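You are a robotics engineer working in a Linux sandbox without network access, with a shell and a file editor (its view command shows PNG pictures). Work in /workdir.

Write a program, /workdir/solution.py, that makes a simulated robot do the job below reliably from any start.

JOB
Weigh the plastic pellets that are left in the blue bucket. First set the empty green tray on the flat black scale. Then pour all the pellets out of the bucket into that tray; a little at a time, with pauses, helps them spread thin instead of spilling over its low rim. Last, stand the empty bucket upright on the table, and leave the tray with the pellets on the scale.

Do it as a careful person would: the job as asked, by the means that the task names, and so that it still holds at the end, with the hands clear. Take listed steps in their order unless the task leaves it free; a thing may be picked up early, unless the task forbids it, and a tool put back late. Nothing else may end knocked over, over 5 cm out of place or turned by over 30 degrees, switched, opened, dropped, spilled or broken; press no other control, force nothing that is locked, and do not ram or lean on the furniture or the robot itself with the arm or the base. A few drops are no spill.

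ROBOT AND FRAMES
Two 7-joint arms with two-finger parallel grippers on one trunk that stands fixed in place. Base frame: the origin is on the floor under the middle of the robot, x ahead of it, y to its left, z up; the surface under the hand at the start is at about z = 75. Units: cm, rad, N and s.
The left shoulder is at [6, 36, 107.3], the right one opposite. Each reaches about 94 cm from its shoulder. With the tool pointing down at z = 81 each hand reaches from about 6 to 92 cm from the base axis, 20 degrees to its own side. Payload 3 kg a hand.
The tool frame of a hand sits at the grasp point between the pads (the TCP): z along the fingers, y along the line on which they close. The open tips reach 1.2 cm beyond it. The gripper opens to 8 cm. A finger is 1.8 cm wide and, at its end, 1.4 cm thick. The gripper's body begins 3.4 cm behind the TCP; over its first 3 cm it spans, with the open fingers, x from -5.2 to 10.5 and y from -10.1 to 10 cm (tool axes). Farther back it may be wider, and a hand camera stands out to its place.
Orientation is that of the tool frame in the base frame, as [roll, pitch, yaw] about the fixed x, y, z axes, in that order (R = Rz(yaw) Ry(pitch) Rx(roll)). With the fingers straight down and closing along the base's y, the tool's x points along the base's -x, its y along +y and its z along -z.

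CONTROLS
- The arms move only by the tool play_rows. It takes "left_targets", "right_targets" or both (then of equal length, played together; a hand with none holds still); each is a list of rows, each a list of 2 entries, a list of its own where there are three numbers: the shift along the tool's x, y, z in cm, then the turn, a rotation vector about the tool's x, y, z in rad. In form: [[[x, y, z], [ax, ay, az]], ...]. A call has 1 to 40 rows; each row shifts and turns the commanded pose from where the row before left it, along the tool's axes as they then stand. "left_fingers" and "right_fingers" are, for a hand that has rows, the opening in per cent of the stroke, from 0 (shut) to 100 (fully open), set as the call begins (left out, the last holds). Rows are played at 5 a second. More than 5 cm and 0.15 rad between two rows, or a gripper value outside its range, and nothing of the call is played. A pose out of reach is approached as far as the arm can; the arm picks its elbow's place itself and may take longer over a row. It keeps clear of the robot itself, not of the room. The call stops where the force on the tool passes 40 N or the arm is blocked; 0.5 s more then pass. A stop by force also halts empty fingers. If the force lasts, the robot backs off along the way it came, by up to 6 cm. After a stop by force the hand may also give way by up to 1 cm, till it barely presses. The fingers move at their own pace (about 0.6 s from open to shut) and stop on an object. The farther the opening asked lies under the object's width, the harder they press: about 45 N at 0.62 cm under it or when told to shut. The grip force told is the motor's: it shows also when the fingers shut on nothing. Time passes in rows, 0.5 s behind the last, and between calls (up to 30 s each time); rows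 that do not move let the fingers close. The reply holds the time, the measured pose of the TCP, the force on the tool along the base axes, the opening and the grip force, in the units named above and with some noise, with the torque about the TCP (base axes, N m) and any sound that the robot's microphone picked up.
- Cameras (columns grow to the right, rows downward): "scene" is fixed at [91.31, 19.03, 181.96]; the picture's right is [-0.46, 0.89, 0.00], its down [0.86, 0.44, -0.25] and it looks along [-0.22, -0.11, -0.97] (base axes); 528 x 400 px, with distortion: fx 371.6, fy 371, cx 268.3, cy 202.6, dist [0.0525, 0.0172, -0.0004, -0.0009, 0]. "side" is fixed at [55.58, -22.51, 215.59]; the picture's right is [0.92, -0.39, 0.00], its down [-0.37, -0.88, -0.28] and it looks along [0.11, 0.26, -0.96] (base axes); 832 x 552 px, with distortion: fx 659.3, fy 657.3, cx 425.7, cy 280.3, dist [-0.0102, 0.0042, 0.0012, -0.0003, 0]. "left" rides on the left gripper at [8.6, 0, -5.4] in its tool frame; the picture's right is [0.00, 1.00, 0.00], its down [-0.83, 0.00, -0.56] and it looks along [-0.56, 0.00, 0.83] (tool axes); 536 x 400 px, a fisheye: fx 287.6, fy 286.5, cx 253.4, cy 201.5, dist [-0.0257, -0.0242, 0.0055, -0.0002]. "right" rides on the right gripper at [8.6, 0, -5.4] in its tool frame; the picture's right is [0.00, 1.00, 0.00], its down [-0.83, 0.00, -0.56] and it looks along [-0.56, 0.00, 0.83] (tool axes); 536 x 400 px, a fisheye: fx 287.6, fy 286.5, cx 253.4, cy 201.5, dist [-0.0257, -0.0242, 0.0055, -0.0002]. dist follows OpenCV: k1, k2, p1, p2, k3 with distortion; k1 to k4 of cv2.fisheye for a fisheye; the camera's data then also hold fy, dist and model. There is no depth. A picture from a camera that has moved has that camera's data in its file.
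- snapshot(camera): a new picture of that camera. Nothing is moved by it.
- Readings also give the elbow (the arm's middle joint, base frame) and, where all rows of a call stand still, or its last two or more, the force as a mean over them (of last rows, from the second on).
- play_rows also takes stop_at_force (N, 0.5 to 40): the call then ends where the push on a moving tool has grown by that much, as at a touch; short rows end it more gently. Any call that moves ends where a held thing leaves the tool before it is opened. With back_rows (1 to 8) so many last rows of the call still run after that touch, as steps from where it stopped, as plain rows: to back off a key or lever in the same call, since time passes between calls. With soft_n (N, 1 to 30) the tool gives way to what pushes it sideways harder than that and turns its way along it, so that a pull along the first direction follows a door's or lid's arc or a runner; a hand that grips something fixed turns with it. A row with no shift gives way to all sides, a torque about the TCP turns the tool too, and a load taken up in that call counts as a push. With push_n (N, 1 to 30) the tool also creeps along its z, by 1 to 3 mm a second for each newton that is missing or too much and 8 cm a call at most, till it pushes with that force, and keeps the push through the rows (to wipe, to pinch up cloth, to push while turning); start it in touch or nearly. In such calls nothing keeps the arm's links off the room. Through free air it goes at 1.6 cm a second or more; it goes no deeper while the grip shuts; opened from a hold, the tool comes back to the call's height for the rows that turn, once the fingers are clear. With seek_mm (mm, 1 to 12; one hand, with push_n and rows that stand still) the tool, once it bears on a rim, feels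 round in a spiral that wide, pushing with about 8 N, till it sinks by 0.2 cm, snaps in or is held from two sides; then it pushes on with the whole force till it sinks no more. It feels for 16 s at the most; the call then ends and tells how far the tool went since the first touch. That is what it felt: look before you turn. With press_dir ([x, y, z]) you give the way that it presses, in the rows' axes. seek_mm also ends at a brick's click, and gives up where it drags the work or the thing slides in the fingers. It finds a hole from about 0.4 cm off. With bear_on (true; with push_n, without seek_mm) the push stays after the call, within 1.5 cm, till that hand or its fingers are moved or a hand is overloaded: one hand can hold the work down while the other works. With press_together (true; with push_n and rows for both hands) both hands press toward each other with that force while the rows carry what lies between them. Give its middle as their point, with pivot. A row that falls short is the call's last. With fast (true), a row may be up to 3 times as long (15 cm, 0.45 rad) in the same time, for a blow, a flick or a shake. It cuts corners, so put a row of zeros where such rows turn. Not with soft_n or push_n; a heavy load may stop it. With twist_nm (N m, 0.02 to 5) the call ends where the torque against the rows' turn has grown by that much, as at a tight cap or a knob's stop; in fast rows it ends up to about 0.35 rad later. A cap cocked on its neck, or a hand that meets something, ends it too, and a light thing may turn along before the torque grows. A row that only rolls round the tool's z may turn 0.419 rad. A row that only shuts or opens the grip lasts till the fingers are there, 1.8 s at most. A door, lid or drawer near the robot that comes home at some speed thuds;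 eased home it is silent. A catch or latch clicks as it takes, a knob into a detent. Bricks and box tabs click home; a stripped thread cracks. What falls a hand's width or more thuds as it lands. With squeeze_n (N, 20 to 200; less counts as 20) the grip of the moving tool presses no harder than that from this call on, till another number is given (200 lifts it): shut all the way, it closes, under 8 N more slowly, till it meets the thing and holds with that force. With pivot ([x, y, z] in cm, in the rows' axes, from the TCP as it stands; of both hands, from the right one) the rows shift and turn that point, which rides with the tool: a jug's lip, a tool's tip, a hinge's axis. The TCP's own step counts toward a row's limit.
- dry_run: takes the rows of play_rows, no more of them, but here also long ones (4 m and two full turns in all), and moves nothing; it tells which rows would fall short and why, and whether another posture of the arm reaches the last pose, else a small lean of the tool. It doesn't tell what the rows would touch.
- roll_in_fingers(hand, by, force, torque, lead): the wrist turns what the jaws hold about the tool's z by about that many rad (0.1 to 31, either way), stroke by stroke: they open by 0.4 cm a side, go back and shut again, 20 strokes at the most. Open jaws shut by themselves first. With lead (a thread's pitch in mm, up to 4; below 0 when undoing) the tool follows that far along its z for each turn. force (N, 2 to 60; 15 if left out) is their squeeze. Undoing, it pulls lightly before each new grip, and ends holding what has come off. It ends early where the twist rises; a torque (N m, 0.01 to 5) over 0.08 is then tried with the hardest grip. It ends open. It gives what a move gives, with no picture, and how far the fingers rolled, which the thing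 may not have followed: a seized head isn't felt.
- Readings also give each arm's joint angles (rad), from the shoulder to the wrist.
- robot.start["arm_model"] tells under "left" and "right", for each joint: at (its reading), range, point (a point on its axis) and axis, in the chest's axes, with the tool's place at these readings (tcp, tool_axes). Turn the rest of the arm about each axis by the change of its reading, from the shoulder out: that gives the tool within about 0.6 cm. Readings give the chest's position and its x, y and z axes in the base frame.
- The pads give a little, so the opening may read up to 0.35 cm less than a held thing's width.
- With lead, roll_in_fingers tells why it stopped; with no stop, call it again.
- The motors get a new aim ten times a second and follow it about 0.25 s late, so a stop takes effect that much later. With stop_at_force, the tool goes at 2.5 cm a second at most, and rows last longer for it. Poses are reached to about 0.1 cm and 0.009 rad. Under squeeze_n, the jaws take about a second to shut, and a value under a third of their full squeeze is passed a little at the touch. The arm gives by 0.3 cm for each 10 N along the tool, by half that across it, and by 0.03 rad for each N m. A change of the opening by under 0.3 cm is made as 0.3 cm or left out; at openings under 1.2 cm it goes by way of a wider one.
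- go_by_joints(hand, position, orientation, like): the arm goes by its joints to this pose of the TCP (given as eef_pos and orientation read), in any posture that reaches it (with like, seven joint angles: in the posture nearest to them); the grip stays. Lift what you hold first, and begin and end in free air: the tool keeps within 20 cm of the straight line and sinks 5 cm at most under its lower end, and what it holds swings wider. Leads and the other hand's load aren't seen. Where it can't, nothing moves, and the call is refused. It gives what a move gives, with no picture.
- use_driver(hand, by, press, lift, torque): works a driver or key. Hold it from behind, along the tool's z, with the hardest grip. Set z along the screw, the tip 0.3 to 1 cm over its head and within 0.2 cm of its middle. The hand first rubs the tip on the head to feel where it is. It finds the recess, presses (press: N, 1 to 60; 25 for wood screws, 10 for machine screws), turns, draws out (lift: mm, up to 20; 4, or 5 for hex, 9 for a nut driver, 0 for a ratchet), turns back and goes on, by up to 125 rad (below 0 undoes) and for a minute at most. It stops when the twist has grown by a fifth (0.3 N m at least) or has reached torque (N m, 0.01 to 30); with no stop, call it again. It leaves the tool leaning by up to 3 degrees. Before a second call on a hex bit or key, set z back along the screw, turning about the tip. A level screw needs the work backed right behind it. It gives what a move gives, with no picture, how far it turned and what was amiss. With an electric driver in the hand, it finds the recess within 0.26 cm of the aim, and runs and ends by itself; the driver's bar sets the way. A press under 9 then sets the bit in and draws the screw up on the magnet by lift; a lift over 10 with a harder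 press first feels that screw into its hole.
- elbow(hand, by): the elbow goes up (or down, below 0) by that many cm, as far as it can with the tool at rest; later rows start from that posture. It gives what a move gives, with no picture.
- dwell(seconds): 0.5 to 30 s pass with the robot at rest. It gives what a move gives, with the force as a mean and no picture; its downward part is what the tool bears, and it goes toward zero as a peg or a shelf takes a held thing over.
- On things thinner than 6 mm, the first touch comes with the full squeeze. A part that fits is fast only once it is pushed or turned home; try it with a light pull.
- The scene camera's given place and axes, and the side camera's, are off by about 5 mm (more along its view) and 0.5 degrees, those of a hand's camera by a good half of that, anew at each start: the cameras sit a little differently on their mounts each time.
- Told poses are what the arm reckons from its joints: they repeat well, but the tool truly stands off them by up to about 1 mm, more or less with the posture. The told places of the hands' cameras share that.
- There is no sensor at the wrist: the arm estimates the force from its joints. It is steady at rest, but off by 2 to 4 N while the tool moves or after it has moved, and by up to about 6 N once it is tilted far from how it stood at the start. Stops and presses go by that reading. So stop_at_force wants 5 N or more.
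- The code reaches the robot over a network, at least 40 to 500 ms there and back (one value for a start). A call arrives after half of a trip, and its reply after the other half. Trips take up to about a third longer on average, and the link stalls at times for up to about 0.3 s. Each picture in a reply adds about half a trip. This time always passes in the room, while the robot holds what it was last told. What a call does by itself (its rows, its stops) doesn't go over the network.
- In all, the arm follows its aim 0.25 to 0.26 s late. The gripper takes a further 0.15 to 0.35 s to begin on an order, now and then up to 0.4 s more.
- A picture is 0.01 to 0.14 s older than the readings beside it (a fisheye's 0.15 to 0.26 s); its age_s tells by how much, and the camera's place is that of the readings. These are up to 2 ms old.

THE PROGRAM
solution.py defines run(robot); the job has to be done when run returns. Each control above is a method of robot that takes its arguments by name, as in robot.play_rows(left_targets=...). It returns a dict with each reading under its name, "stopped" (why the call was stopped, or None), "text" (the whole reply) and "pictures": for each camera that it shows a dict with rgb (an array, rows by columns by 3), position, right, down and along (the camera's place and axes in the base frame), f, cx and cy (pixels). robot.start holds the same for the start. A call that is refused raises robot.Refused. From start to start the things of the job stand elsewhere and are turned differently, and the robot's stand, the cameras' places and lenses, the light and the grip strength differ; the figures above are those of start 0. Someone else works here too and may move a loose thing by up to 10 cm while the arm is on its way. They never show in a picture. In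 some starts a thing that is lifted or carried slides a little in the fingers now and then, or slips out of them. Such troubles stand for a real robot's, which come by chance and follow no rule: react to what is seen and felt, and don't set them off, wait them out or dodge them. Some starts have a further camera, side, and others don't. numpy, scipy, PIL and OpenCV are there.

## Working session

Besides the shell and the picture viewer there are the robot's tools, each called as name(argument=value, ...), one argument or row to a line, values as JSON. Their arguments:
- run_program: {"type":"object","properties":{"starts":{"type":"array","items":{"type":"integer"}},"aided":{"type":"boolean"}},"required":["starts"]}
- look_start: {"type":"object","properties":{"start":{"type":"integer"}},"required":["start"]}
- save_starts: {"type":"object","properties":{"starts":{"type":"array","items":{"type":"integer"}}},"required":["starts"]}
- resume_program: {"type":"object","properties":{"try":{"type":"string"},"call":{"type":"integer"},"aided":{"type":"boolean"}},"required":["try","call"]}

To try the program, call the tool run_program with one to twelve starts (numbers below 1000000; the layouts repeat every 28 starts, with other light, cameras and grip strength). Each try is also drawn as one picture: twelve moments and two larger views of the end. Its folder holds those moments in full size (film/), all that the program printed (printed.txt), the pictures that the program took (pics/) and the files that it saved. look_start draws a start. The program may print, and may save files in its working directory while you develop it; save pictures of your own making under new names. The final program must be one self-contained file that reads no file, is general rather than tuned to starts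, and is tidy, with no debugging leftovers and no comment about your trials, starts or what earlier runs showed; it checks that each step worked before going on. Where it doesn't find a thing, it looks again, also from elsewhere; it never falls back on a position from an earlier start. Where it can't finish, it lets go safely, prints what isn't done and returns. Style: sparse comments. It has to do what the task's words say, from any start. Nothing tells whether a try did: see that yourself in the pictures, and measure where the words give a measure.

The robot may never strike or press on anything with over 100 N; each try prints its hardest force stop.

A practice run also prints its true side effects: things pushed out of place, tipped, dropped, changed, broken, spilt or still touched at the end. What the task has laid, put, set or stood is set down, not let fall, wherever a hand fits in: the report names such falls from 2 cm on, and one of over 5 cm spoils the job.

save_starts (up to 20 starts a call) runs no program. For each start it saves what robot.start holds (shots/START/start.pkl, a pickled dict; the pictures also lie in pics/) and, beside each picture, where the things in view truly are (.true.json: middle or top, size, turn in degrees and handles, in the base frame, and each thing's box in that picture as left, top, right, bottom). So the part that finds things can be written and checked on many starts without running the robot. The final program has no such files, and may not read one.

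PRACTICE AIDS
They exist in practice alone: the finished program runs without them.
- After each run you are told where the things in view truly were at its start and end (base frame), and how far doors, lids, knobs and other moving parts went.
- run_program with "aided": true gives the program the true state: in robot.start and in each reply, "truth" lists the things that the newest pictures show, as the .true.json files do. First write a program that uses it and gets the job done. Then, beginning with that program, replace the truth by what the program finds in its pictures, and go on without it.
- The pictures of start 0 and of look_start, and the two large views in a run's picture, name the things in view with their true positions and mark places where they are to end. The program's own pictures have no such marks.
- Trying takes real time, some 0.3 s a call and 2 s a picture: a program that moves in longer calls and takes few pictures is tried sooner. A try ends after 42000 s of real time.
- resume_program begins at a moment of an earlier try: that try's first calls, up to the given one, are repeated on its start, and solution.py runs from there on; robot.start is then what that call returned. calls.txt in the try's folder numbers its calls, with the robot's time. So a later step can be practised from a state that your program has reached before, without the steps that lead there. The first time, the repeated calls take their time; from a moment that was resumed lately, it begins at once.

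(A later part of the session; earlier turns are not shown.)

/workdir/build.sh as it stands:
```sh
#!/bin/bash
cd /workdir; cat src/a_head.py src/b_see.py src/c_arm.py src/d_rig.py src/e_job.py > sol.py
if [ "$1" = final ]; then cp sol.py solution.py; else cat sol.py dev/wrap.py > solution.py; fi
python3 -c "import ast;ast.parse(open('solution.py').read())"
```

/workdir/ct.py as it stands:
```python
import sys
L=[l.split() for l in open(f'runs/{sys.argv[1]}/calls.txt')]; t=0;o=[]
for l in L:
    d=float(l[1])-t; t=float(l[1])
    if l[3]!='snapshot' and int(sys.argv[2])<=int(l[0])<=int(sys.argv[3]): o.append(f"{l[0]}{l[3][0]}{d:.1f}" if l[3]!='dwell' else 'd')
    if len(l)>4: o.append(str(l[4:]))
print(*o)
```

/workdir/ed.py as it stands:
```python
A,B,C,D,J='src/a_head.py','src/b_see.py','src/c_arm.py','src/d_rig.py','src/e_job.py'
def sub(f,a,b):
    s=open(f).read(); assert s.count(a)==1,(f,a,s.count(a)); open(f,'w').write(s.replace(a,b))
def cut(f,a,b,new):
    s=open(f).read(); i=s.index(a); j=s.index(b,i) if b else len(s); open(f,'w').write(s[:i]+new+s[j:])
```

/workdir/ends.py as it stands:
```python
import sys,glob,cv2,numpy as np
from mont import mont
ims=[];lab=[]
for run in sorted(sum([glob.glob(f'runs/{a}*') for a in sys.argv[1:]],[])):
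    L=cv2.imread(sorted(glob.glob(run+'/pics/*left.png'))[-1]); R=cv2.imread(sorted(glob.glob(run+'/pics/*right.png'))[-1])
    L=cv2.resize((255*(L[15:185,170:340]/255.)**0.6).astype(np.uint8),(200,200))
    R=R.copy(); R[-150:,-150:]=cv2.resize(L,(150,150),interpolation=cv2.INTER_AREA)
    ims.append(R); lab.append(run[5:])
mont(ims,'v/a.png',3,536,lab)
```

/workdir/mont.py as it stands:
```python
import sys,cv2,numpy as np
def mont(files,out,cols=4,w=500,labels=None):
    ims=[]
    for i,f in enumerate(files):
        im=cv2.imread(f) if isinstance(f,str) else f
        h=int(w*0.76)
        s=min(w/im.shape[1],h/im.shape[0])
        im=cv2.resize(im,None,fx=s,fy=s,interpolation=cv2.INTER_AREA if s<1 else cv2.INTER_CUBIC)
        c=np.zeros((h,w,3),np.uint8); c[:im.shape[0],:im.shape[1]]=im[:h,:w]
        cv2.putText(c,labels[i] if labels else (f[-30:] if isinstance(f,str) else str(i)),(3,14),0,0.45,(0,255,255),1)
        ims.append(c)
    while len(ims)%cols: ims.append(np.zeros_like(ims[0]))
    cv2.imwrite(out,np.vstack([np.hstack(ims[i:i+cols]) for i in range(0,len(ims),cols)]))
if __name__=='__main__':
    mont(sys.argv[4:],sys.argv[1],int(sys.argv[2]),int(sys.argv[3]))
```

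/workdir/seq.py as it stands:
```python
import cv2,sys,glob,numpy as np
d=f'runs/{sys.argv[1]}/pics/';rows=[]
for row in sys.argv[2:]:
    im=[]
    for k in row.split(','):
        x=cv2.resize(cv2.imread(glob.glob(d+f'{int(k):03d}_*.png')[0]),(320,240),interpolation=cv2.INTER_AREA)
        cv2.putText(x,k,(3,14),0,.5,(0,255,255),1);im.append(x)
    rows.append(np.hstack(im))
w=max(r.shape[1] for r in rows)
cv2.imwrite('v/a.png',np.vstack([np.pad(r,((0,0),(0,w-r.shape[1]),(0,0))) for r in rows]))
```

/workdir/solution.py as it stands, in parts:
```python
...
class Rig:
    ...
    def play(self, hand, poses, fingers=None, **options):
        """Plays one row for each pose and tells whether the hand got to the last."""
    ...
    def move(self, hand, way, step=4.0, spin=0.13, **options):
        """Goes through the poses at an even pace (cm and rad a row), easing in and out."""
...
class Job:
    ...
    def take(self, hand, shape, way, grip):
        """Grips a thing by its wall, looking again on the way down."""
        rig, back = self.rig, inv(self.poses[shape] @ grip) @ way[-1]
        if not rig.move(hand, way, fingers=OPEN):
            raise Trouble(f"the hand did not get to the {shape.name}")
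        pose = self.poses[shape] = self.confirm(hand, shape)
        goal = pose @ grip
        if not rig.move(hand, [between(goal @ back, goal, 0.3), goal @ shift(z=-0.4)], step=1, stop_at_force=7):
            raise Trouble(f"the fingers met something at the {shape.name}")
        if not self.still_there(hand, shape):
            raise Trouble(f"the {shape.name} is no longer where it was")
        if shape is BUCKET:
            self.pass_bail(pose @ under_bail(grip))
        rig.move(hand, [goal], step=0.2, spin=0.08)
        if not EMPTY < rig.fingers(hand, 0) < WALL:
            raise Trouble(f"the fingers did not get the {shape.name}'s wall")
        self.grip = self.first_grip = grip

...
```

```bash
cd /workdir && ./build.sh final; cmp solution.py final_v7.py; for f in $(grep -l "row 1 (left.*passed its limit" runs/*/printed.txt); do d=$(dirname $f); n=$(grep -o -m1 '!!\[[0-9]*\] stopped in row 1 (left' $f | grep -o '\[[0-9]*' | tr -d '['); echo $d $n; [ -n "$n" ] && [ -f $d/log.txt ] && sed -n "$((n-1)),${n}p" $d/log.txt | cut -c1-150; done
```

```text
runs/031_start1019
runs/034_start1019
runs/037_start1025 103
102 play_rows {'left_targets': 1, 'left_fingers': 29} 149.1 [51.85, 29.54, 98.22] [-4.2, -1.1, 10.6] [-0.25, -0.29, 0.05] 2.3 0.0 [0.468, -0.145, -0.2
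103 play_rows {'left_targets': 1, 'left_fingers': 22} 150.1 [51.85, 29.51, 98.18] [-2.3, -0.5, 2.4] [-0.08, -0.14, -0.14] 2.77 2.0 [0.468, -0.141, -0.
runs/044_start1030 109
108 play_rows {'left_targets': 7} 161.4 [43.09, 19.09, 98.28] [1.8, -1.2, 2.2] [-0.01, 0.12, 0.16] 5.99 0.1 [0.387, -0.29, 0.079, 2.634, -0.138, 0.808
109 play_rows {'left_targets': 1, 'left_fingers': 0} 162.4 [43.07, 19.16, 98.22] [0.7, -0.6, 0.0] [0.05, 0.01, 0.14] 4.28 2.8 [0.387, -0.288, 0.077, 2
runs/045_start1030
runs/046_start1030
runs/074_start7031 55
54 play_rows {'left_targets': 7} 74.4 [46.84, 24.33, 98.55] [1.1, 1.0, 0.3] [-0.19, 0.28, -0.04] 1.6 0.4 [0.463, -0.304, -0.192, 2.672, -0.094, 0.648,
55 play_rows {'left_targets': 1, 'left_fingers': 0} 75.5 [46.82, 24.34, 98.52] [-2.0, 0.2, -0.6] [-0.1, -0.04, -0.04] 0.4 0.0 [0.463, -0.302, -0.192, 
runs/075_start7031
```

```bash
cd /workdir && python3 - <<'E'
from ed import *
sub(J,'''        rig.move(hand, [goal], step=0.2, spin=0.08)
''','''        rig.move(hand, [goal], step=0.2, spin=0.08)
        for opening in (14, 9):  # eases the fingers onto the wall
            rig.play(hand, [rig.aim[hand]], fingers=opening)
''')
E
./build.sh final && diff final_v7.py solution.py; cp solution.py final_v8.py
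```

```text
865a866,867
>         for opening in (14, 9):  # eases the fingers onto the wall
>             rig.play(hand, [rig.aim[hand]], fingers=opening)
```

run_program(
  starts=[7035,7036,7037,7038,7039,7040,7041,7042,7043,7044,7045,7046],
)

```text
start 7035: the program ran to its end; ended at 314 s after 246 calls; force stops 0; side effects: none; picture: runs/077_start7035/film.png
truly, at the start (base frame, cm): finished parts tray middle [68.0, -23.0, 77.0], turned 0.0 degrees; pellet scale middle [78.6, 13.4, 75.9], turned 92.0 degrees; bucket middle [53.9, 44.4, 88.2], turned 160.0 degrees; aisle row first table top top [139.0, 7.0, 75.0], turned 0.0 degrees; bucket handle middle [58.4, 56.9, 98.8], turned to 93.0 degrees (shut 93.0, open -93.0)
truly, at the end (base frame, cm): finished parts tray middle [77.3, 12.8, 78.8], turned -2.0 degrees; pellet scale middle [78.6, 13.4, 75.9], turned 92.0 degrees; bucket middle [61.2, 44.8, 88.2], turned -1.0 degrees; aisle row first table top top [139.0, 7.0, 75.0], turned 0.0 degrees; bucket handle middle [60.8, 31.5, 98.8], turned to 93.0 degrees (shut 93.0, open -93.0); pellet scale tare button middle [87.0, 19.2, 76.9], slid to -0.0 (shut 0.0, open 0.2)
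truly, parts that move: bucket handle turns from 93 (shut) to -93 (open) degrees: 93 at the start, 86.6 to 93 on the way, 93 at the end; pellet scale tare button slides from 0 (shut) to 2 (open) mm: -0 at the start, -0 to -0 on the way, -0 at the end
Done.

start 7036: the program ran to its end; ended at 255 s after 209 calls; force stops 0; side effects: none; picture: runs/077_start7036/film.png
truly, at the start (base frame, cm): finished parts tray middle [68.0, -23.0, 77.0], turned 0.0 degrees; pellet scale middle [59.3, 7.6, 75.9], turned -86.0 degrees; bucket middle [70.0, 35.0, 88.2], turned 0.0 degrees; aisle row first table top top [139.0, 7.0, 75.0], turned 0.0 degrees; bucket handle middle [70.0, 21.7, 98.8], turned to 93.0 degrees (shut 93.0, open -93.0); pellet scale tare button middle [51.1, 1.5, 76.9], slid to -0.0 (shut 0.0, open 0.2)
truly, at the end (base frame, cm): finished parts tray middle [61.2, 7.7, 78.8], turned 4.0 degrees; pellet scale middle [59.3, 7.6, 75.9], turned -86.0 degrees; bucket middle [69.1, 34.3, 88.2], turned -1.0 degrees; aisle row first table top top [139.0, 7.0, 75.0], turned 0.0 degrees; bucket handle middle [68.9, 21.0, 98.8], turned to 93.0 degrees (shut 93.0, open -93.0); pellet scale tare button middle [51.1, 1.5, 76.9], slid to -0.0 (shut 0.0, open 0.2)
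truly, parts that move: bucket handle turns from 93 (shut) to -93 (open) degrees: 93 at the start, 86.2 to 93 on the way, 93 at the end; pellet scale tare button slides from 0 (shut) to 2 (open) mm: -0 at the start, -0 to -0 on the way, -0 at the end
Done.

start 7037: the program ran to its end; ended at 326 s after 227 calls; force stops 0; side effects: none; picture: runs/077_start7037/film.png
truly, at the start (base frame, cm): finished parts tray middle [73.0, -28.0, 77.0], turned 0.0 degrees; pellet scale middle [77.9, 1.3, 75.9], turned -103.0 degrees; bucket middle [59.1, 28.1, 88.2], turned 4.0 degrees; aisle row first table top top [144.0, 2.0, 75.0], turned 0.0 degrees; bucket handle middle [60.0, 14.9, 98.8], turned to 93.0 degrees (shut 93.0, open -93.0); pellet scale tare button middle [68.3, -2.2, 76.9], slid to -0.0 (shut 0.0, open 0.2)
truly, at the end (base frame, cm): finished parts tray middle [79.4, 0.7, 78.8], turned -12.0 degrees; pellet scale middle [77.9, 1.3, 75.9], turned -103.0 degrees; bucket middle [58.3, 28.5, 88.2], turned 1.0 degrees; aisle row first table top top [144.0, 2.0, 75.0], turned 0.0 degrees; pellet scale tare button middle [68.3, -2.2, 76.9], slid to -0.0 (shut 0.0, open 0.2); bucket handle middle [58.5, 15.2, 98.8], turned to 93.0 degrees (shut 93.0, open -93.0)
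truly, parts that move: bucket handle turns from 93 (shut) to -93 (open) degrees: 93 at the start, 86 to 93 on the way, 93 at the end; pellet scale tare button slides from 0 (shut) to 2 (open) mm: -0 at the start, -0 to -0 on the way, -0 at the end
Starting over: the fingers met something at the tray
Done.

start 7038: the program ran to its end; ended at 216 s after 159 calls; force stops 0; side effects: good tray doesn't lie flat; picture: runs/077_start7038/film.png
truly, at the start (base frame, cm): finished parts tray middle [68.0, -23.0, 77.0], turned 0.0 degrees; pellet scale middle [55.5, 1.9, 75.9], turned 16.0 degrees; bucket middle [70.0, 35.0, 88.2], turned 0.0 degrees; aisle row first table top top [139.0, 7.0, 75.0], turned 0.0 degrees; bucket handle middle [70.0, 21.7, 98.8], turned to 93.0 degrees (shut 93.0, open -93.0); pellet scale tare button middle [63.1, -4.9, 76.9], slid to -0.0 (shut 0.0, open 0.2)
truly, at the end (base frame, cm): finished parts tray middle [61.2, -8.9, 78.7], turned 70.0 degrees; pellet scale middle [55.5, 1.9, 75.9], turned 16.0 degrees; bucket middle [70.0, 35.0, 88.2], turned 0.0 degrees; aisle row first table top top [139.0, 7.0, 75.0], turned 0.0 degrees; bucket handle middle [70.0, 21.7, 98.8], turned to 93.0 degrees (shut 93.0, open -93.0)
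truly, parts that move: bucket handle turns from 93 (shut) to -93 (open) degrees: 93 at the start, 93 to 93 on the way, 93 at the end; pellet scale tare button slides from 0 (shut) to 2 (open) mm: -0 at the start, -0 to -0 on the way, -0 at the end
Starting over: the tray slipped out of the fingers
Starting over: the fingers met something at the tray
Starting over: the fingers met something at the tray
Starting over: the fingers met something at the tray
Starting over: the fingers met something at the tray
Starting over: the fingers met something at the tray
Starting over: the fingers met something at the tray
Starting over: the fingers met something at the tray
Starting over: the fingers met something at the tray
Starting over: the fingers met something at the tray
Not done: tray on the scale; all pellets in the tray; empty bucket stood up

start 7039: the program ran to its end; ended at 223 s after 209 calls; force stops 0; side effects: none; picture: runs/077_start7039/film.png
truly, at the start (base frame, cm): finished parts tray middle [73.0, -23.0, 77.0], turned 0.0 degrees; pellet scale middle [59.9, 5.5, 75.9], turned -20.0 degrees; bucket middle [62.4, 46.4, 88.2], turned -6.0 degrees; aisle row first table top top [144.0, 7.0, 75.0], turned 0.0 degrees; bucket handle middle [61.0, 33.2, 98.8], turned to 93.0 degrees (shut 93.0, open -93.0); pellet scale tare button middle [62.1, -4.5, 76.9], slid to -0.0 (shut 0.0, open 0.2)
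truly, at the end (base frame, cm): finished parts tray middle [60.0, 7.7, 78.8], turned 70.0 degrees; pellet scale middle [59.9, 5.5, 75.9], turned -20.0 degrees; bucket middle [62.9, 46.1, 88.2], turned -1.0 degrees; aisle row first table top top [144.0, 7.0, 75.0], turned 0.0 degrees; pellet scale tare button middle [62.1, -4.5, 76.9], slid to -0.0 (shut 0.0, open 0.2); bucket handle middle [62.6, 32.8, 98.8], turned to 93.0 degrees (shut 93.0, open -93.0)
truly, parts that move: bucket handle turns from 93 (shut) to -93 (open) degrees: 93 at the start, 85.6 to 93 on the way, 93 at the end; pellet scale tare button slides from 0 (shut) to 2 (open) mm: -0 at the start, -0 to -0 on the way, -0 at the end
Done.

start 7040: the program ran to its end; ended at 341 s after 264 calls; force stops 0; side effects: none; picture: runs/077_start7040/film.png
truly, at the start (base frame, cm): finished parts tray middle [63.0, -28.0, 77.0], turned 0.0 degrees; pellet scale middle [77.8, 1.7, 75.9], turned -102.0 degrees; bucket middle [65.0, 30.0, 88.2], turned 0.0 degrees; aisle row first table top top [134.0, 2.0, 75.0], turned 0.0 degrees; bucket handle middle [65.0, 16.7, 98.8], turned to 93.0 degrees (shut 93.0, open -93.0); pellet scale tare button middle [68.2, -1.8, 76.9], slid to -0.0 (shut 0.0, open 0.2)
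truly, at the end (base frame, cm): finished parts tray middle [79.4, 1.3, 78.8], turned -12.0 degrees; pellet scale middle [77.8, 1.7, 75.9], turned -102.0 degrees; bucket middle [65.3, 30.3, 88.2], turned 2.0 degrees; aisle row first table top top [134.0, 2.0, 75.0], turned 0.0 degrees; bucket handle middle [65.8, 17.1, 98.8], turned to 93.0 degrees (shut 93.0, open -93.0); pellet scale tare button middle [68.2, -1.8, 76.9], slid to -0.0 (shut 0.0, open 0.2)
truly, parts that move: bucket handle turns from 93 (shut) to -93 (open) degrees: 93 at the start, 84.8 to 93 on the way, 93 at the end; pellet scale tare button slides from 0 (shut) to 2 (open) mm: -0 at the start, -0 to -0 on the way, -0 at the end
Starting over: the tray slipped out of the fingers
Starting over: the tray is no longer where it was
Done.

start 7041: the program ran to its end; ended at 281 s after 252 calls; force stops 0; side effects: none; picture: runs/077_start7041/film.png
truly, at the start (base frame, cm): finished parts tray middle [68.0, -28.0, 77.0], turned 0.0 degrees; pellet scale middle [70.0, -2.0, 75.9], turned 90.0 degrees; bucket middle [57.6, 25.4, 88.2], turned 174.0 degrees; aisle row first table top top [139.0, 2.0, 75.0], turned 0.0 degrees; bucket handle middle [59.1, 38.6, 98.8], turned to 93.0 degrees (shut 93.0, open -93.0); pellet scale tare button middle [78.6, 3.5, 76.9], slid to -0.0 (shut 0.0, open 0.2)
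truly, at the end (base frame, cm): finished parts tray middle [68.1, -2.2, 78.8], turned 0.0 degrees; pellet scale middle [70.0, -2.0, 75.9], turned 90.0 degrees; bucket middle [57.2, 31.0, 88.2], turned 0.0 degrees; aisle row first table top top [139.0, 2.0, 75.0], turned 0.0 degrees; bucket handle middle [57.3, 17.8, 98.8], turned to 93.0 degrees (shut 93.0, open -93.0); pellet scale tare button middle [78.6, 3.5, 76.9], slid to -0.0 (shut 0.0, open 0.2)
truly, parts that move: bucket handle turns from 93 (shut) to -93 (open) degrees: 93 at the start, 86.3 to 93 on the way, 93 at the end; pellet scale tare button slides from 0 (shut) to 2 (open) mm: -0 at the start, -0 to -0 on the way, -0 at the end
Done.

start 7042: the program ran to its end; ended at 260 s after 209 calls; force stops 0; side effects: none; picture: runs/077_start7042/film.png
truly, at the start (base frame, cm): finished parts tray middle [68.0, -23.0, 77.0], turned 0.0 degrees; pellet scale middle [82.0, 6.6, 75.9], turned 5.0 degrees; bucket middle [70.0, 35.0, 88.2], turned 0.0 degrees; aisle row first table top top [139.0, 7.0, 75.0], turned 0.0 degrees; bucket handle middle [70.0, 21.7, 98.8], turned to 93.0 degrees (shut 93.0, open -93.0)
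truly, at the end (base frame, cm): finished parts tray middle [81.7, 8.6, 78.8], turned 104.0 degrees; pellet scale middle [82.0, 6.6, 75.9], turned 5.0 degrees; bucket middle [70.1, 35.9, 88.2], turned 0.0 degrees; aisle row first table top top [139.0, 7.0, 75.0], turned 0.0 degrees; bucket handle middle [70.2, 22.6, 98.8], turned to 93.0 degrees (shut 93.0, open -93.0); pellet scale tare button middle [88.2, -1.5, 76.9], slid to -0.0 (shut 0.0, open 0.2)
truly, parts that move: bucket handle turns from 93 (shut) to -93 (open) degrees: 93 at the start, 86.1 to 93 on the way, 93 at the end; pellet scale tare button slides from 0 (shut) to 2 (open) mm: -0 at the start, -0 to -0 on the way, -0 at the end
Done.

start 7043: the program ran to its end; ended at 241 s after 209 calls; force stops 0; side effects: none; picture: runs/077_start7043/film.png
truly, at the start (base frame, cm): finished parts tray middle [68.0, -28.0, 77.0], turned 0.0 degrees; pellet scale middle [50.3, -0.9, 75.9], turned 3.0 degrees; bucket middle [70.0, 30.0, 88.2], turned 0.0 degrees; aisle row first table top top [139.0, 2.0, 75.0], turned 0.0 degrees; bucket handle middle [70.0, 16.7, 98.8], turned to 93.0 degrees (shut 93.0, open -93.0); pellet scale tare button middle [56.2, -9.3, 76.9], slid to -0.0 (shut 0.0, open 0.2)
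truly, at the end (base frame, cm): finished parts tray middle [50.6, 0.8, 78.8], turned 92.0 degrees; pellet scale middle [50.3, -0.9, 75.9], turned 2.0 degrees; bucket middle [69.9, 30.0, 88.2], turned -1.0 degrees; aisle row first table top top [139.0, 2.0, 75.0], turned 0.0 degrees; pellet scale tare button middle [56.2, -9.3, 76.9], slid to -0.0 (shut 0.0, open 0.2); bucket handle middle [69.8, 16.8, 98.8], turned to 93.0 degrees (shut 93.0, open -93.0)
truly, parts that move: bucket handle turns from 93 (shut) to -93 (open) degrees: 93 at the start, 86 to 93 on the way, 93 at the end; pellet scale tare button slides from 0 (shut) to 2 (open) mm: -0 at the start, -0 to -0 on the way, -0 at the end
Done.

start 7044: the program ran to its end; ended at 292 s after 210 calls; force stops 0; side effects: none; picture: runs/077_start7044/film.png
truly, at the start (base frame, cm): finished parts tray middle [68.0, -33.0, 77.0], turned 0.0 degrees; pellet scale middle [66.1, -2.9, 75.9], turned 3.0 degrees; bucket middle [70.0, 25.0, 88.2], turned 0.0 degrees; aisle row first table top top [139.0, -3.0, 75.0], turned 0.0 degrees; bucket handle middle [70.0, 11.7, 98.8], turned to 93.0 degrees (shut 93.0, open -93.0)
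truly, at the end (base frame, cm): finished parts tray middle [65.8, -1.3, 78.8], turned 94.0 degrees; pellet scale middle [66.1, -2.9, 75.9], turned 3.0 degrees; bucket middle [70.4, 25.4, 88.2], turned 0.0 degrees; aisle row first table top top [139.0, -3.0, 75.0], turned 0.0 degrees; bucket handle middle [70.4, 12.1, 98.8], turned to 93.0 degrees (shut 93.0, open -93.0); pellet scale tare button middle [72.1, -11.2, 76.9], slid to -0.0 (shut 0.0, open 0.2)
truly, parts that move: bucket handle turns from 93 (shut) to -93 (open) degrees: 93 at the start, 86.2 to 93 on the way, 93 at the end; pellet scale tare button slides from 0 (shut) to 2 (open) mm: -0 at the start, -0 to -0 on the way, -0 at the end
Done.

start 7045: the program ran to its end; ended at 306 s after 246 calls; force stops 0; side effects: none; picture: runs/077_start7045/film.png
truly, at the start (base frame, cm): finished parts tray middle [68.0, -23.0, 77.0], turned 0.0 degrees; pellet scale middle [68.2, 8.2, 75.9], turned 0.0 degrees; bucket middle [56.6, 37.1, 88.2], turned -170.0 degrees; aisle row first table top top [139.0, 7.0, 75.0], turned 0.0 degrees; bucket handle middle [54.2, 50.2, 98.8], turned to 93.0 degrees (shut 93.0, open -93.0); pellet scale tare button middle [73.7, -0.4, 76.9], slid to -0.0 (shut 0.0, open 0.2)
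truly, at the end (base frame, cm): finished parts tray middle [68.3, 9.8, 78.8], turned 90.0 degrees; pellet scale middle [68.2, 8.2, 75.9], turned 0.0 degrees; bucket middle [58.8, 37.7, 88.2], turned 0.0 degrees; aisle row first table top top [139.0, 7.0, 75.0], turned 0.0 degrees; bucket handle middle [58.8, 24.5, 98.8], turned to 93.0 degrees (shut 93.0, open -93.0); pellet scale tare button middle [73.7, -0.4, 76.9], slid to -0.0 (shut 0.0, open 0.2)
truly, parts that move: bucket handle turns from 93 (shut) to -93 (open) degrees: 93 at the start, 84.4 to 93 on the way, 93 at the end; pellet scale tare button slides from 0 (shut) to 2 (open) mm: -0 at the start, -0 to -0 on the way, -0 at the end
Done.

start 7046: the program ran to its end; ended at 286 s after 258 calls; force stops 0; side effects: none; picture: runs/077_start7046/film.png
truly, at the start (base frame, cm): finished parts tray middle [63.0, -28.0, 77.0], turned 0.0 degrees; pellet scale middle [55.0, 2.9, 75.9], turned 77.0 degrees; bucket middle [65.0, 30.0, 88.2], turned 0.0 degrees; aisle row first table top top [134.0, 2.0, 75.0], turned 0.0 degrees; bucket handle middle [65.0, 16.7, 98.8], turned to 93.0 degrees (shut 93.0, open -93.0); pellet scale tare button middle [64.6, 6.3, 76.9], slid to -0.0 (shut 0.0, open 0.2)
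truly, at the end (base frame, cm): finished parts tray middle [53.2, 3.3, 78.8], turned -13.0 degrees; pellet scale middle [55.0, 2.9, 75.9], turned 77.0 degrees; bucket middle [64.5, 30.1, 88.2], turned 0.0 degrees; aisle row first table top top [134.0, 2.0, 75.0], turned 0.0 degrees; bucket handle middle [64.6, 16.9, 98.8], turned to 93.0 degrees (shut 93.0, open -93.0); pellet scale tare button middle [64.6, 6.3, 76.9], slid to -0.0 (shut 0.0, open 0.2)
truly, parts that move: bucket handle turns from 93 (shut) to -93 (open) degrees: 93 at the start, 85.3 to 93 on the way, 93 at the end; pellet scale tare button slides from 0 (shut) to 2 (open) mm: -0 at the start, -0 to -0 on the way, -0 at the end
Starting over: the tray is no longer where it was
Starting over: the fingers did not get the bucket's wall
Done.
```

```bash
cd /workdir && n=$(ls runs | tail -1 | cut -c1-3) && python3 ends.py $n
```

```text
(no output)
```

View /workdir/v/a.png

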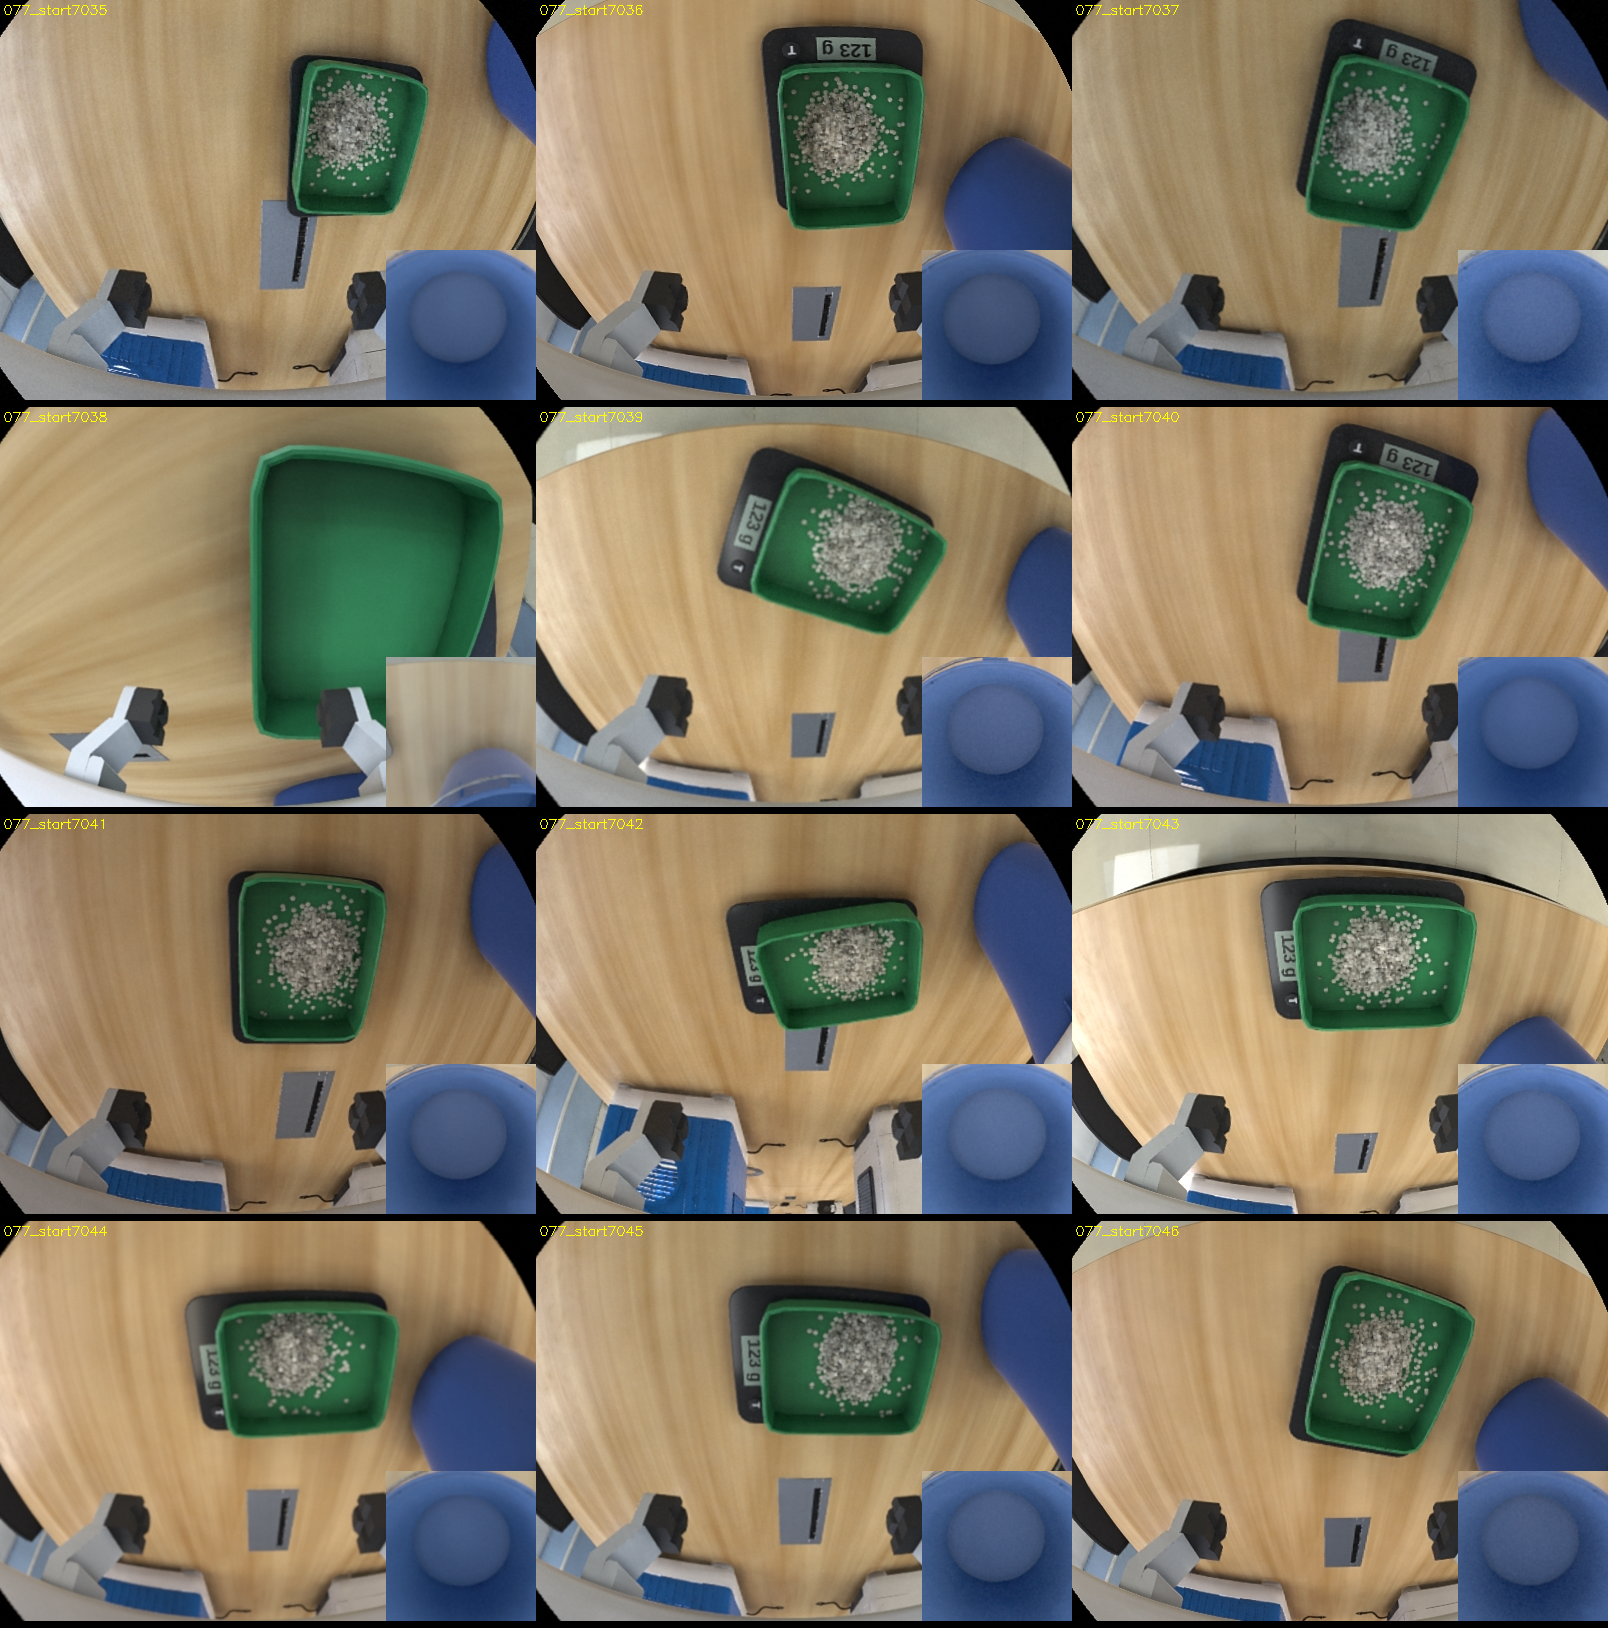

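```bash
cd /workdir && cp -r runs/077_start7038 runs/077_start7046 runs/077_start7042 keep/; ls runs/077_start7038/pics/*.png | head -32 | xargs -n1 basename | tr '\n' ' '; echo; python3 ct.py 077_start7038 1 50; ls runs/077_start7038/film
```

```text
000_left.png 000_right.png 000_scene.png 000_side.png 005_right.png 008_right.png 012_right.png 016_right.png 017_left.png 018_scene.png 026_right.png 030_right.png 031_left.png 032_scene.png 035_right.png 041_left.png 042_right.png 043_scene.png 044_side.png 049_right.png 053_right.png 058_left.png 059_right.png 060_scene.png 061_side.png 066_right.png 070_right.png 075_left.png 076_right.png 077_scene.png 078_side.png 083_right.png 
1p3.7 2p2.3 d 5p2.4 d 8p2.1 d 11p4.3 d 16p1.7 17p1.6 18p1.4 19p1.4 d d 23p1.7 d 28p3.7 d 31p1.2 d 33p1.8 d 39p1.7 40p3.6 d 43p3.2 d 46p4.4 47p2.2 d
00_0s.png
01_18s.png
02_32s.png
03_48s.png
04_68s.png
05_82s.png
06_101s.png
07_119s.png
08_140s.png
09_159s.png
10_189s.png
11_216s.png
```

```bash
cd /workdir && python3 seq.py 077_start7038 30,35,41,42 43,49,53,66
```

```text
(no output)
```

View /workdir/v/a.png

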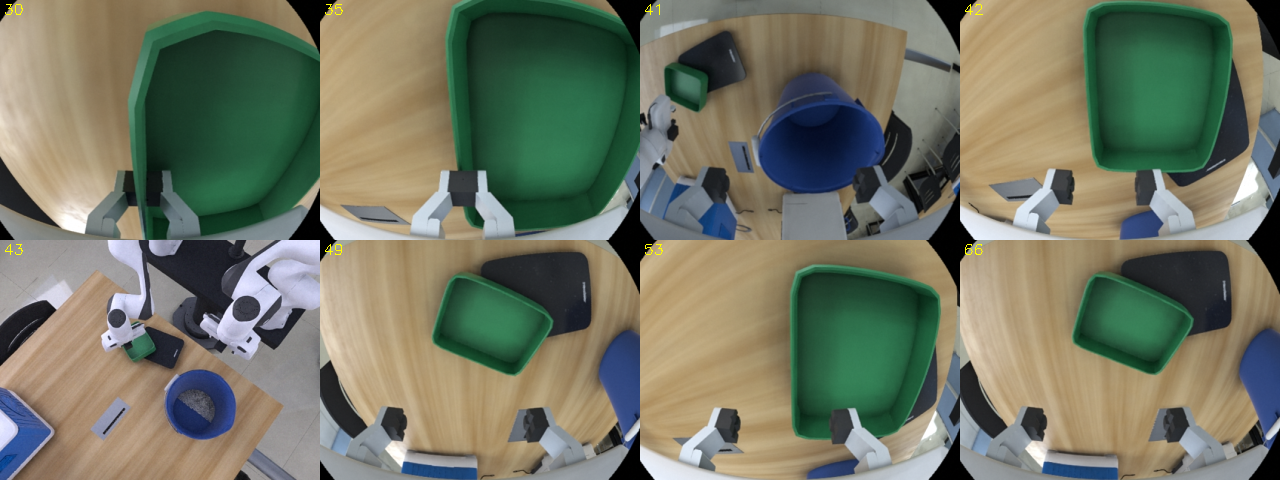

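```bash
cd /workdir && ls runs/077_start7046/pics/*.png | sed -n 20,48p | xargs -n1 basename | sed 's/.png//' | tr '\n' ' '; echo; python3 ct.py 077_start7046 50 110;  ls runs/077_start7042/pics/*.png | sed -n 4,22p | xargs -n1 basename | sed 's/.png//' | tr '\n' ' '; echo; ls runs/077_start7037/pics/*.png | sed -n 4,16p | xargs -n1 basename | sed 's/.png//' | tr '\n' ' '
```

```text
049_left 050_scene 053_right 054_left 056_scene 066_right 069_left 074_left 078_left 079_right 080_scene 096_left 097_right 098_scene 099_side 104_right 107_left 112_left 116_left 117_right 118_scene 131_right 132_scene 135_right 136_scene 139_right 140_scene 143_right 144_scene 
50p0.8 51p1.2 d 53p1.8 54p2.0 d 57p1.9 d 60p4.7 61p2.0 d 64p4.5 d 69p2.3 70p1.6 d 72p2.0 73p1.0 74p1.0 75p5.6 d 77p1.6 d 79p2.0 d 85p2.3 86p3.1 d 89p1.7 d 92p3.7 93p2.0 d 96p4.4 d 101p2.3 102p1.4 d 104p2.0 105p1.1 106p1.2 107p1.2 d 109p4.7 d
000_side 005_right 009_right 013_right 017_right 018_left 019_scene 027_right 031_right 032_left 033_scene 037_right 038_left 039_scene 048_right 051_left 056_left 060_left 061_right 
000_side 005_right 009_right 012_right 017_left 018_right 019_scene 020_side 025_right 029_right 033_right 037_right 038_left 
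```

```bash
cd /workdir && python3 seq.py 077_start7046 74,78,79,96,97 && cp v/a.png v/b.png && python3 seq.py 077_start7042 27,31,37,38,48 && cp v/a.png v/c.png && python3 seq.py 077_start7037 9,12,18,25,29 && python3 -c "
import cv2,numpy as np
cv2.imwrite('v/a.png',np.vstack([cv2.imread(f'v/{k}.png') for k in 'bca']))"
```

```text
(no output)
```

View /workdir/v/a.png

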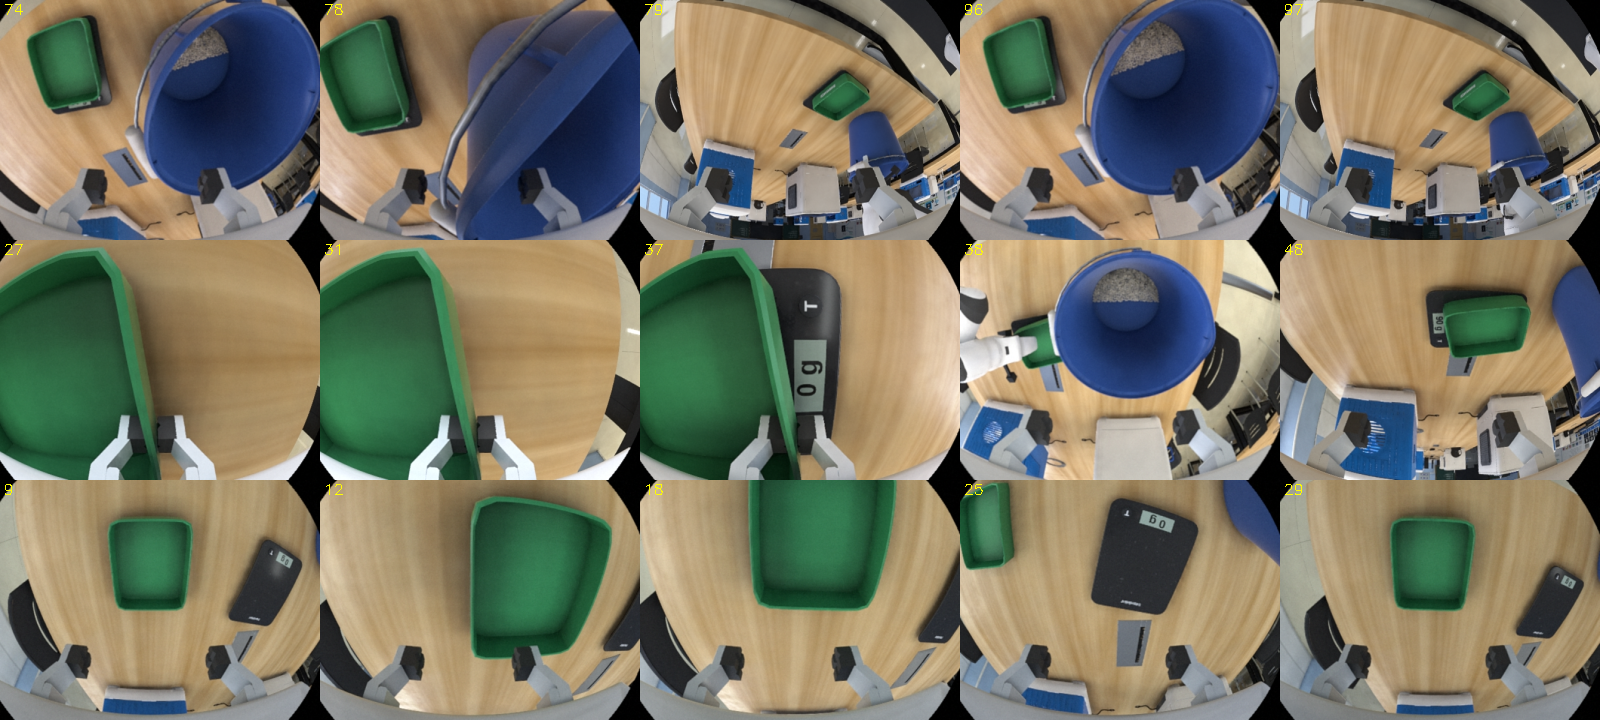

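```bash
cd /workdir && ./build.sh && echo ok
```

```text
ok
```

run_program(
  starts=[7042,7046],
)

```text
start 7042: the program ran to its end; ended at 267 s after 211 calls; force stops 0; side effects: none; picture: runs/078_start7042/film.png
truly, at the start (base frame, cm): finished parts tray middle [68.0, -23.0, 77.0], turned 0.0 degrees; pellet scale middle [82.0, 6.6, 75.9], turned 5.0 degrees; bucket middle [70.0, 35.0, 88.2], turned 0.0 degrees; aisle row first table top top [139.0, 7.0, 75.0], turned 0.0 degrees; bucket handle middle [70.0, 21.7, 98.8], turned to 93.0 degrees (shut 93.0, open -93.0)
truly, at the end (base frame, cm): finished parts tray middle [81.8, 8.5, 78.8], turned 103.0 degrees; pellet scale middle [82.0, 6.6, 75.9], turned 5.0 degrees; bucket middle [69.7, 36.1, 88.2], turned 0.0 degrees; aisle row first table top top [139.0, 7.0, 75.0], turned 0.0 degrees; bucket handle middle [69.7, 22.8, 98.8], turned to 93.0 degrees (shut 93.0, open -93.0); pellet scale tare button middle [88.2, -1.5, 76.9], slid to -0.0 (shut 0.0, open 0.2)
truly, parts that move: bucket handle turns from 93 (shut) to -93 (open) degrees: 93 at the start, 86.8 to 93 on the way, 93 at the end; pellet scale tare button slides from 0 (shut) to 2 (open) mm: -0 at the start, -0 to -0 on the way, -0 at the end
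  !![58] stopped in row 1 (left hand): the held thing left the tool; the commanded pose is now the measured one
Done.

start 7046: the program ran to its end; ended at 275 s after 243 calls; force stops 0; side effects: none; picture: runs/078_start7046/film.png
truly, at the start (base frame, cm): finished parts tray middle [63.0, -28.0, 77.0], turned 0.0 degrees; pellet scale middle [55.0, 2.9, 75.9], turned 77.0 degrees; bucket middle [65.0, 30.0, 88.2], turned 0.0 degrees; aisle row first table top top [134.0, 2.0, 75.0], turned 0.0 degrees; bucket handle middle [65.0, 16.7, 98.8], turned to 93.0 degrees (shut 93.0, open -93.0); pellet scale tare button middle [64.6, 6.3, 76.9], slid to -0.0 (shut 0.0, open 0.2)
truly, at the end (base frame, cm): finished parts tray middle [53.1, 3.4, 78.8], turned -13.0 degrees; pellet scale middle [55.0, 2.9, 75.9], turned 77.0 degrees; bucket middle [64.2, 30.3, 88.2], turned 0.0 degrees; aisle row first table top top [134.0, 2.0, 75.0], turned 0.0 degrees; bucket handle middle [64.3, 17.1, 98.8], turned to 93.0 degrees (shut 93.0, open -93.0); pellet scale tare button middle [64.6, 6.3, 76.9], slid to -0.0 (shut 0.0, open 0.2)
truly, parts that move: bucket handle turns from 93 (shut) to -93 (open) degrees: 93 at the start, 85.8 to 93 on the way, 93 at the end; pellet scale tare button slides from 0 (shut) to 2 (open) mm: -0 at the start, -0 to -0 on the way, -0 at the end
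Starting over: the fingers did not get the bucket's wall
Done.
```

```bash
cd /workdir && ./build.sh final; d=$(ls -d runs/*_start7042 | tail -1); echo $d; sed -n 11,24p $d/log.txt | grep -v snapshot | cut -c1-150; sed -n 5,12p $d/notes.txt | cut -c1-170; d=$(ls -d runs/*_start7046 | tail -1); echo $d; sed -n 64,80p $d/log.txt | grep -v snapshot | cut -c1-150; grep '!!' $d/notes.txt
```

```text
runs/078_start7042
11 play_rows {'right_targets': 11, 'stop_at_force': 7} 25.8 [59.21, -19.84, 77.89] [1.0, -1.9, 0.3] [0.2, -0.23, 0.11] 6.0 0.0 [0.169, 0.599, 0.188, 2
12 dwell {'seconds': 0.5} 27.0
16 play_rows {'right_targets': 4} 29.5 [59.21, -20.01, 77.65] [-0.2, -0.4, 1.1] [0.07, -0.12, 0.02] 6.0 0.1 [0.169, 0.604, 0.185, 2.035, -0.668, 0.754
17 play_rows {'right_targets': 1, 'right_fingers': 14} 31.2 [59.21, -20.01, 77.67] [0.2, -0.7, 2.0] [0.19, -0.26, 0.03] 1.16 0.4 [0.162, 0.6, 0.188, 2
18 play_rows {'right_targets': 1, 'right_fingers': 9} 37.0 [59.22, -20.0, 77.67] [-0.1, 0.5, 3.3] [0.22, -0.24, 0.08] 0.74 0.4 [0.164, 0.604, 0.19, 2.
19 play_rows {'right_targets': 1, 'right_fingers': 0} 38.2 [59.25, -19.98, 77.67] [-0.7, -0.1, 5.4] [0.25, -0.39, 0.05] 0.6 40.4 [0.166, 0.604, 0.188,
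20 dwell {'seconds': 0.5} 39.5
21 dwell {'seconds': 0.5} 40.6
23 play_rows {'right_targets': 5} 42.7 [59.23, -20.08, 81.76] [1.9, -1.5, 0.1] [0.0, 0.06, -0.29] 0.59 40.1 [0.143, 0.511, 0.218, 2.061, -0.611, 0.812
24 dwell {'seconds': 0.5} 43.9
[7 14s] update: tray [ 68.5 -23.   77. ] yaw -1 tilt 0.0 cov 1.0
[7 14s] plan_tray: [-8.8  2.5  2.6] [-0.   -0.94  0.34] goal yaw 94
[10 21s] confirm: tray [ 68.  -22.6  77. ] yaw -1 tilt 0.0 cov 0.96
[15 27s] mismatch: 0.000
[20 40s] take: tray [ 68.  -22.6  77. ] yaw -1 tilt 0.0 w 0.6 g 41.0
[25 44s] see_grip: tray [ 68.  -22.6  81.2] yaw -1 tilt 0.3 cov 0.67 w 0.59 grip [-8.8  2.5  2.6]
[30 51s] see_grip: tray [82.8  8.3 81.3] yaw 94 tilt 0.3 cov 0.67 w 0.59 grip [-8.8  2.5  2.6]
[40 69s] update: tray [82.   8.2 78.8] yaw 103 tilt 0.0 cov 1.0
runs/078_start7046
64 dwell {'seconds': 0.5} 89.3
69 play_rows {'left_targets': 7, 'left_fingers': 100} 92.1 [51.03, 27.01, 121.0] [-0.8, -0.3, 0.7] [0.17, -0.09, 0.21] 7.99 0.0 [0.213, -0.319, -0.014
70 play_rows {'right_targets': 12, 'right_fingers': 100} 95.2 [49.49, -2.45, 100.5] [-2.7, 0.5, -0.5] [-0.1, -0.42, -0.07] 7.96 0.0 [0.525, 0.082, 0.1
71 dwell {'seconds': 0.5} 96.3
73 play_rows {'left_targets': 5, 'left_fingers': 100} 98.2 [61.67, 30.21, 122.12] [-2.9, -1.3, -0.8] [0.06, -0.02, 0.03] 7.99 0.0 [0.171, -0.003, -0.0
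74 dwell {'seconds': 0.5} 99.3
76 play_rows {'right_targets': 13, 'right_fingers': 100} 103.5 [28.04, -26.04, 117.94] [0.7, 1.5, -0.9] [-0.07, -0.06, -0.12] 7.96 0.0 [0.559, -1.337,
77 play_rows {'left_targets': 7, 'left_fingers': 75} 105.5 [58.9, 17.3, 107.88] [-1.6, 0.6, 2.7] [-0.02, 0.07, -0.03] 5.99 0.1 [0.302, 0.04, 0.075, 1.
78 dwell {'seconds': 0.5} 106.6
80 play_rows {'left_targets': 12, 'stop_at_force': 7} 111.1 [59.64, 18.53, 98.97] [0.5, -1.4, 0.2] [0.2, 0.07, 0.3] 5.99 0.1 [0.284, 0.141, 0.061, 2.1
  !![33] stopped in row 12 (right hand): the force on the tool changed by as much as was asked; the commanded pose now 
  !![233] stopped in row 15 (left hand): the force on the tool changed by as much as was asked; the commanded pose now l
```

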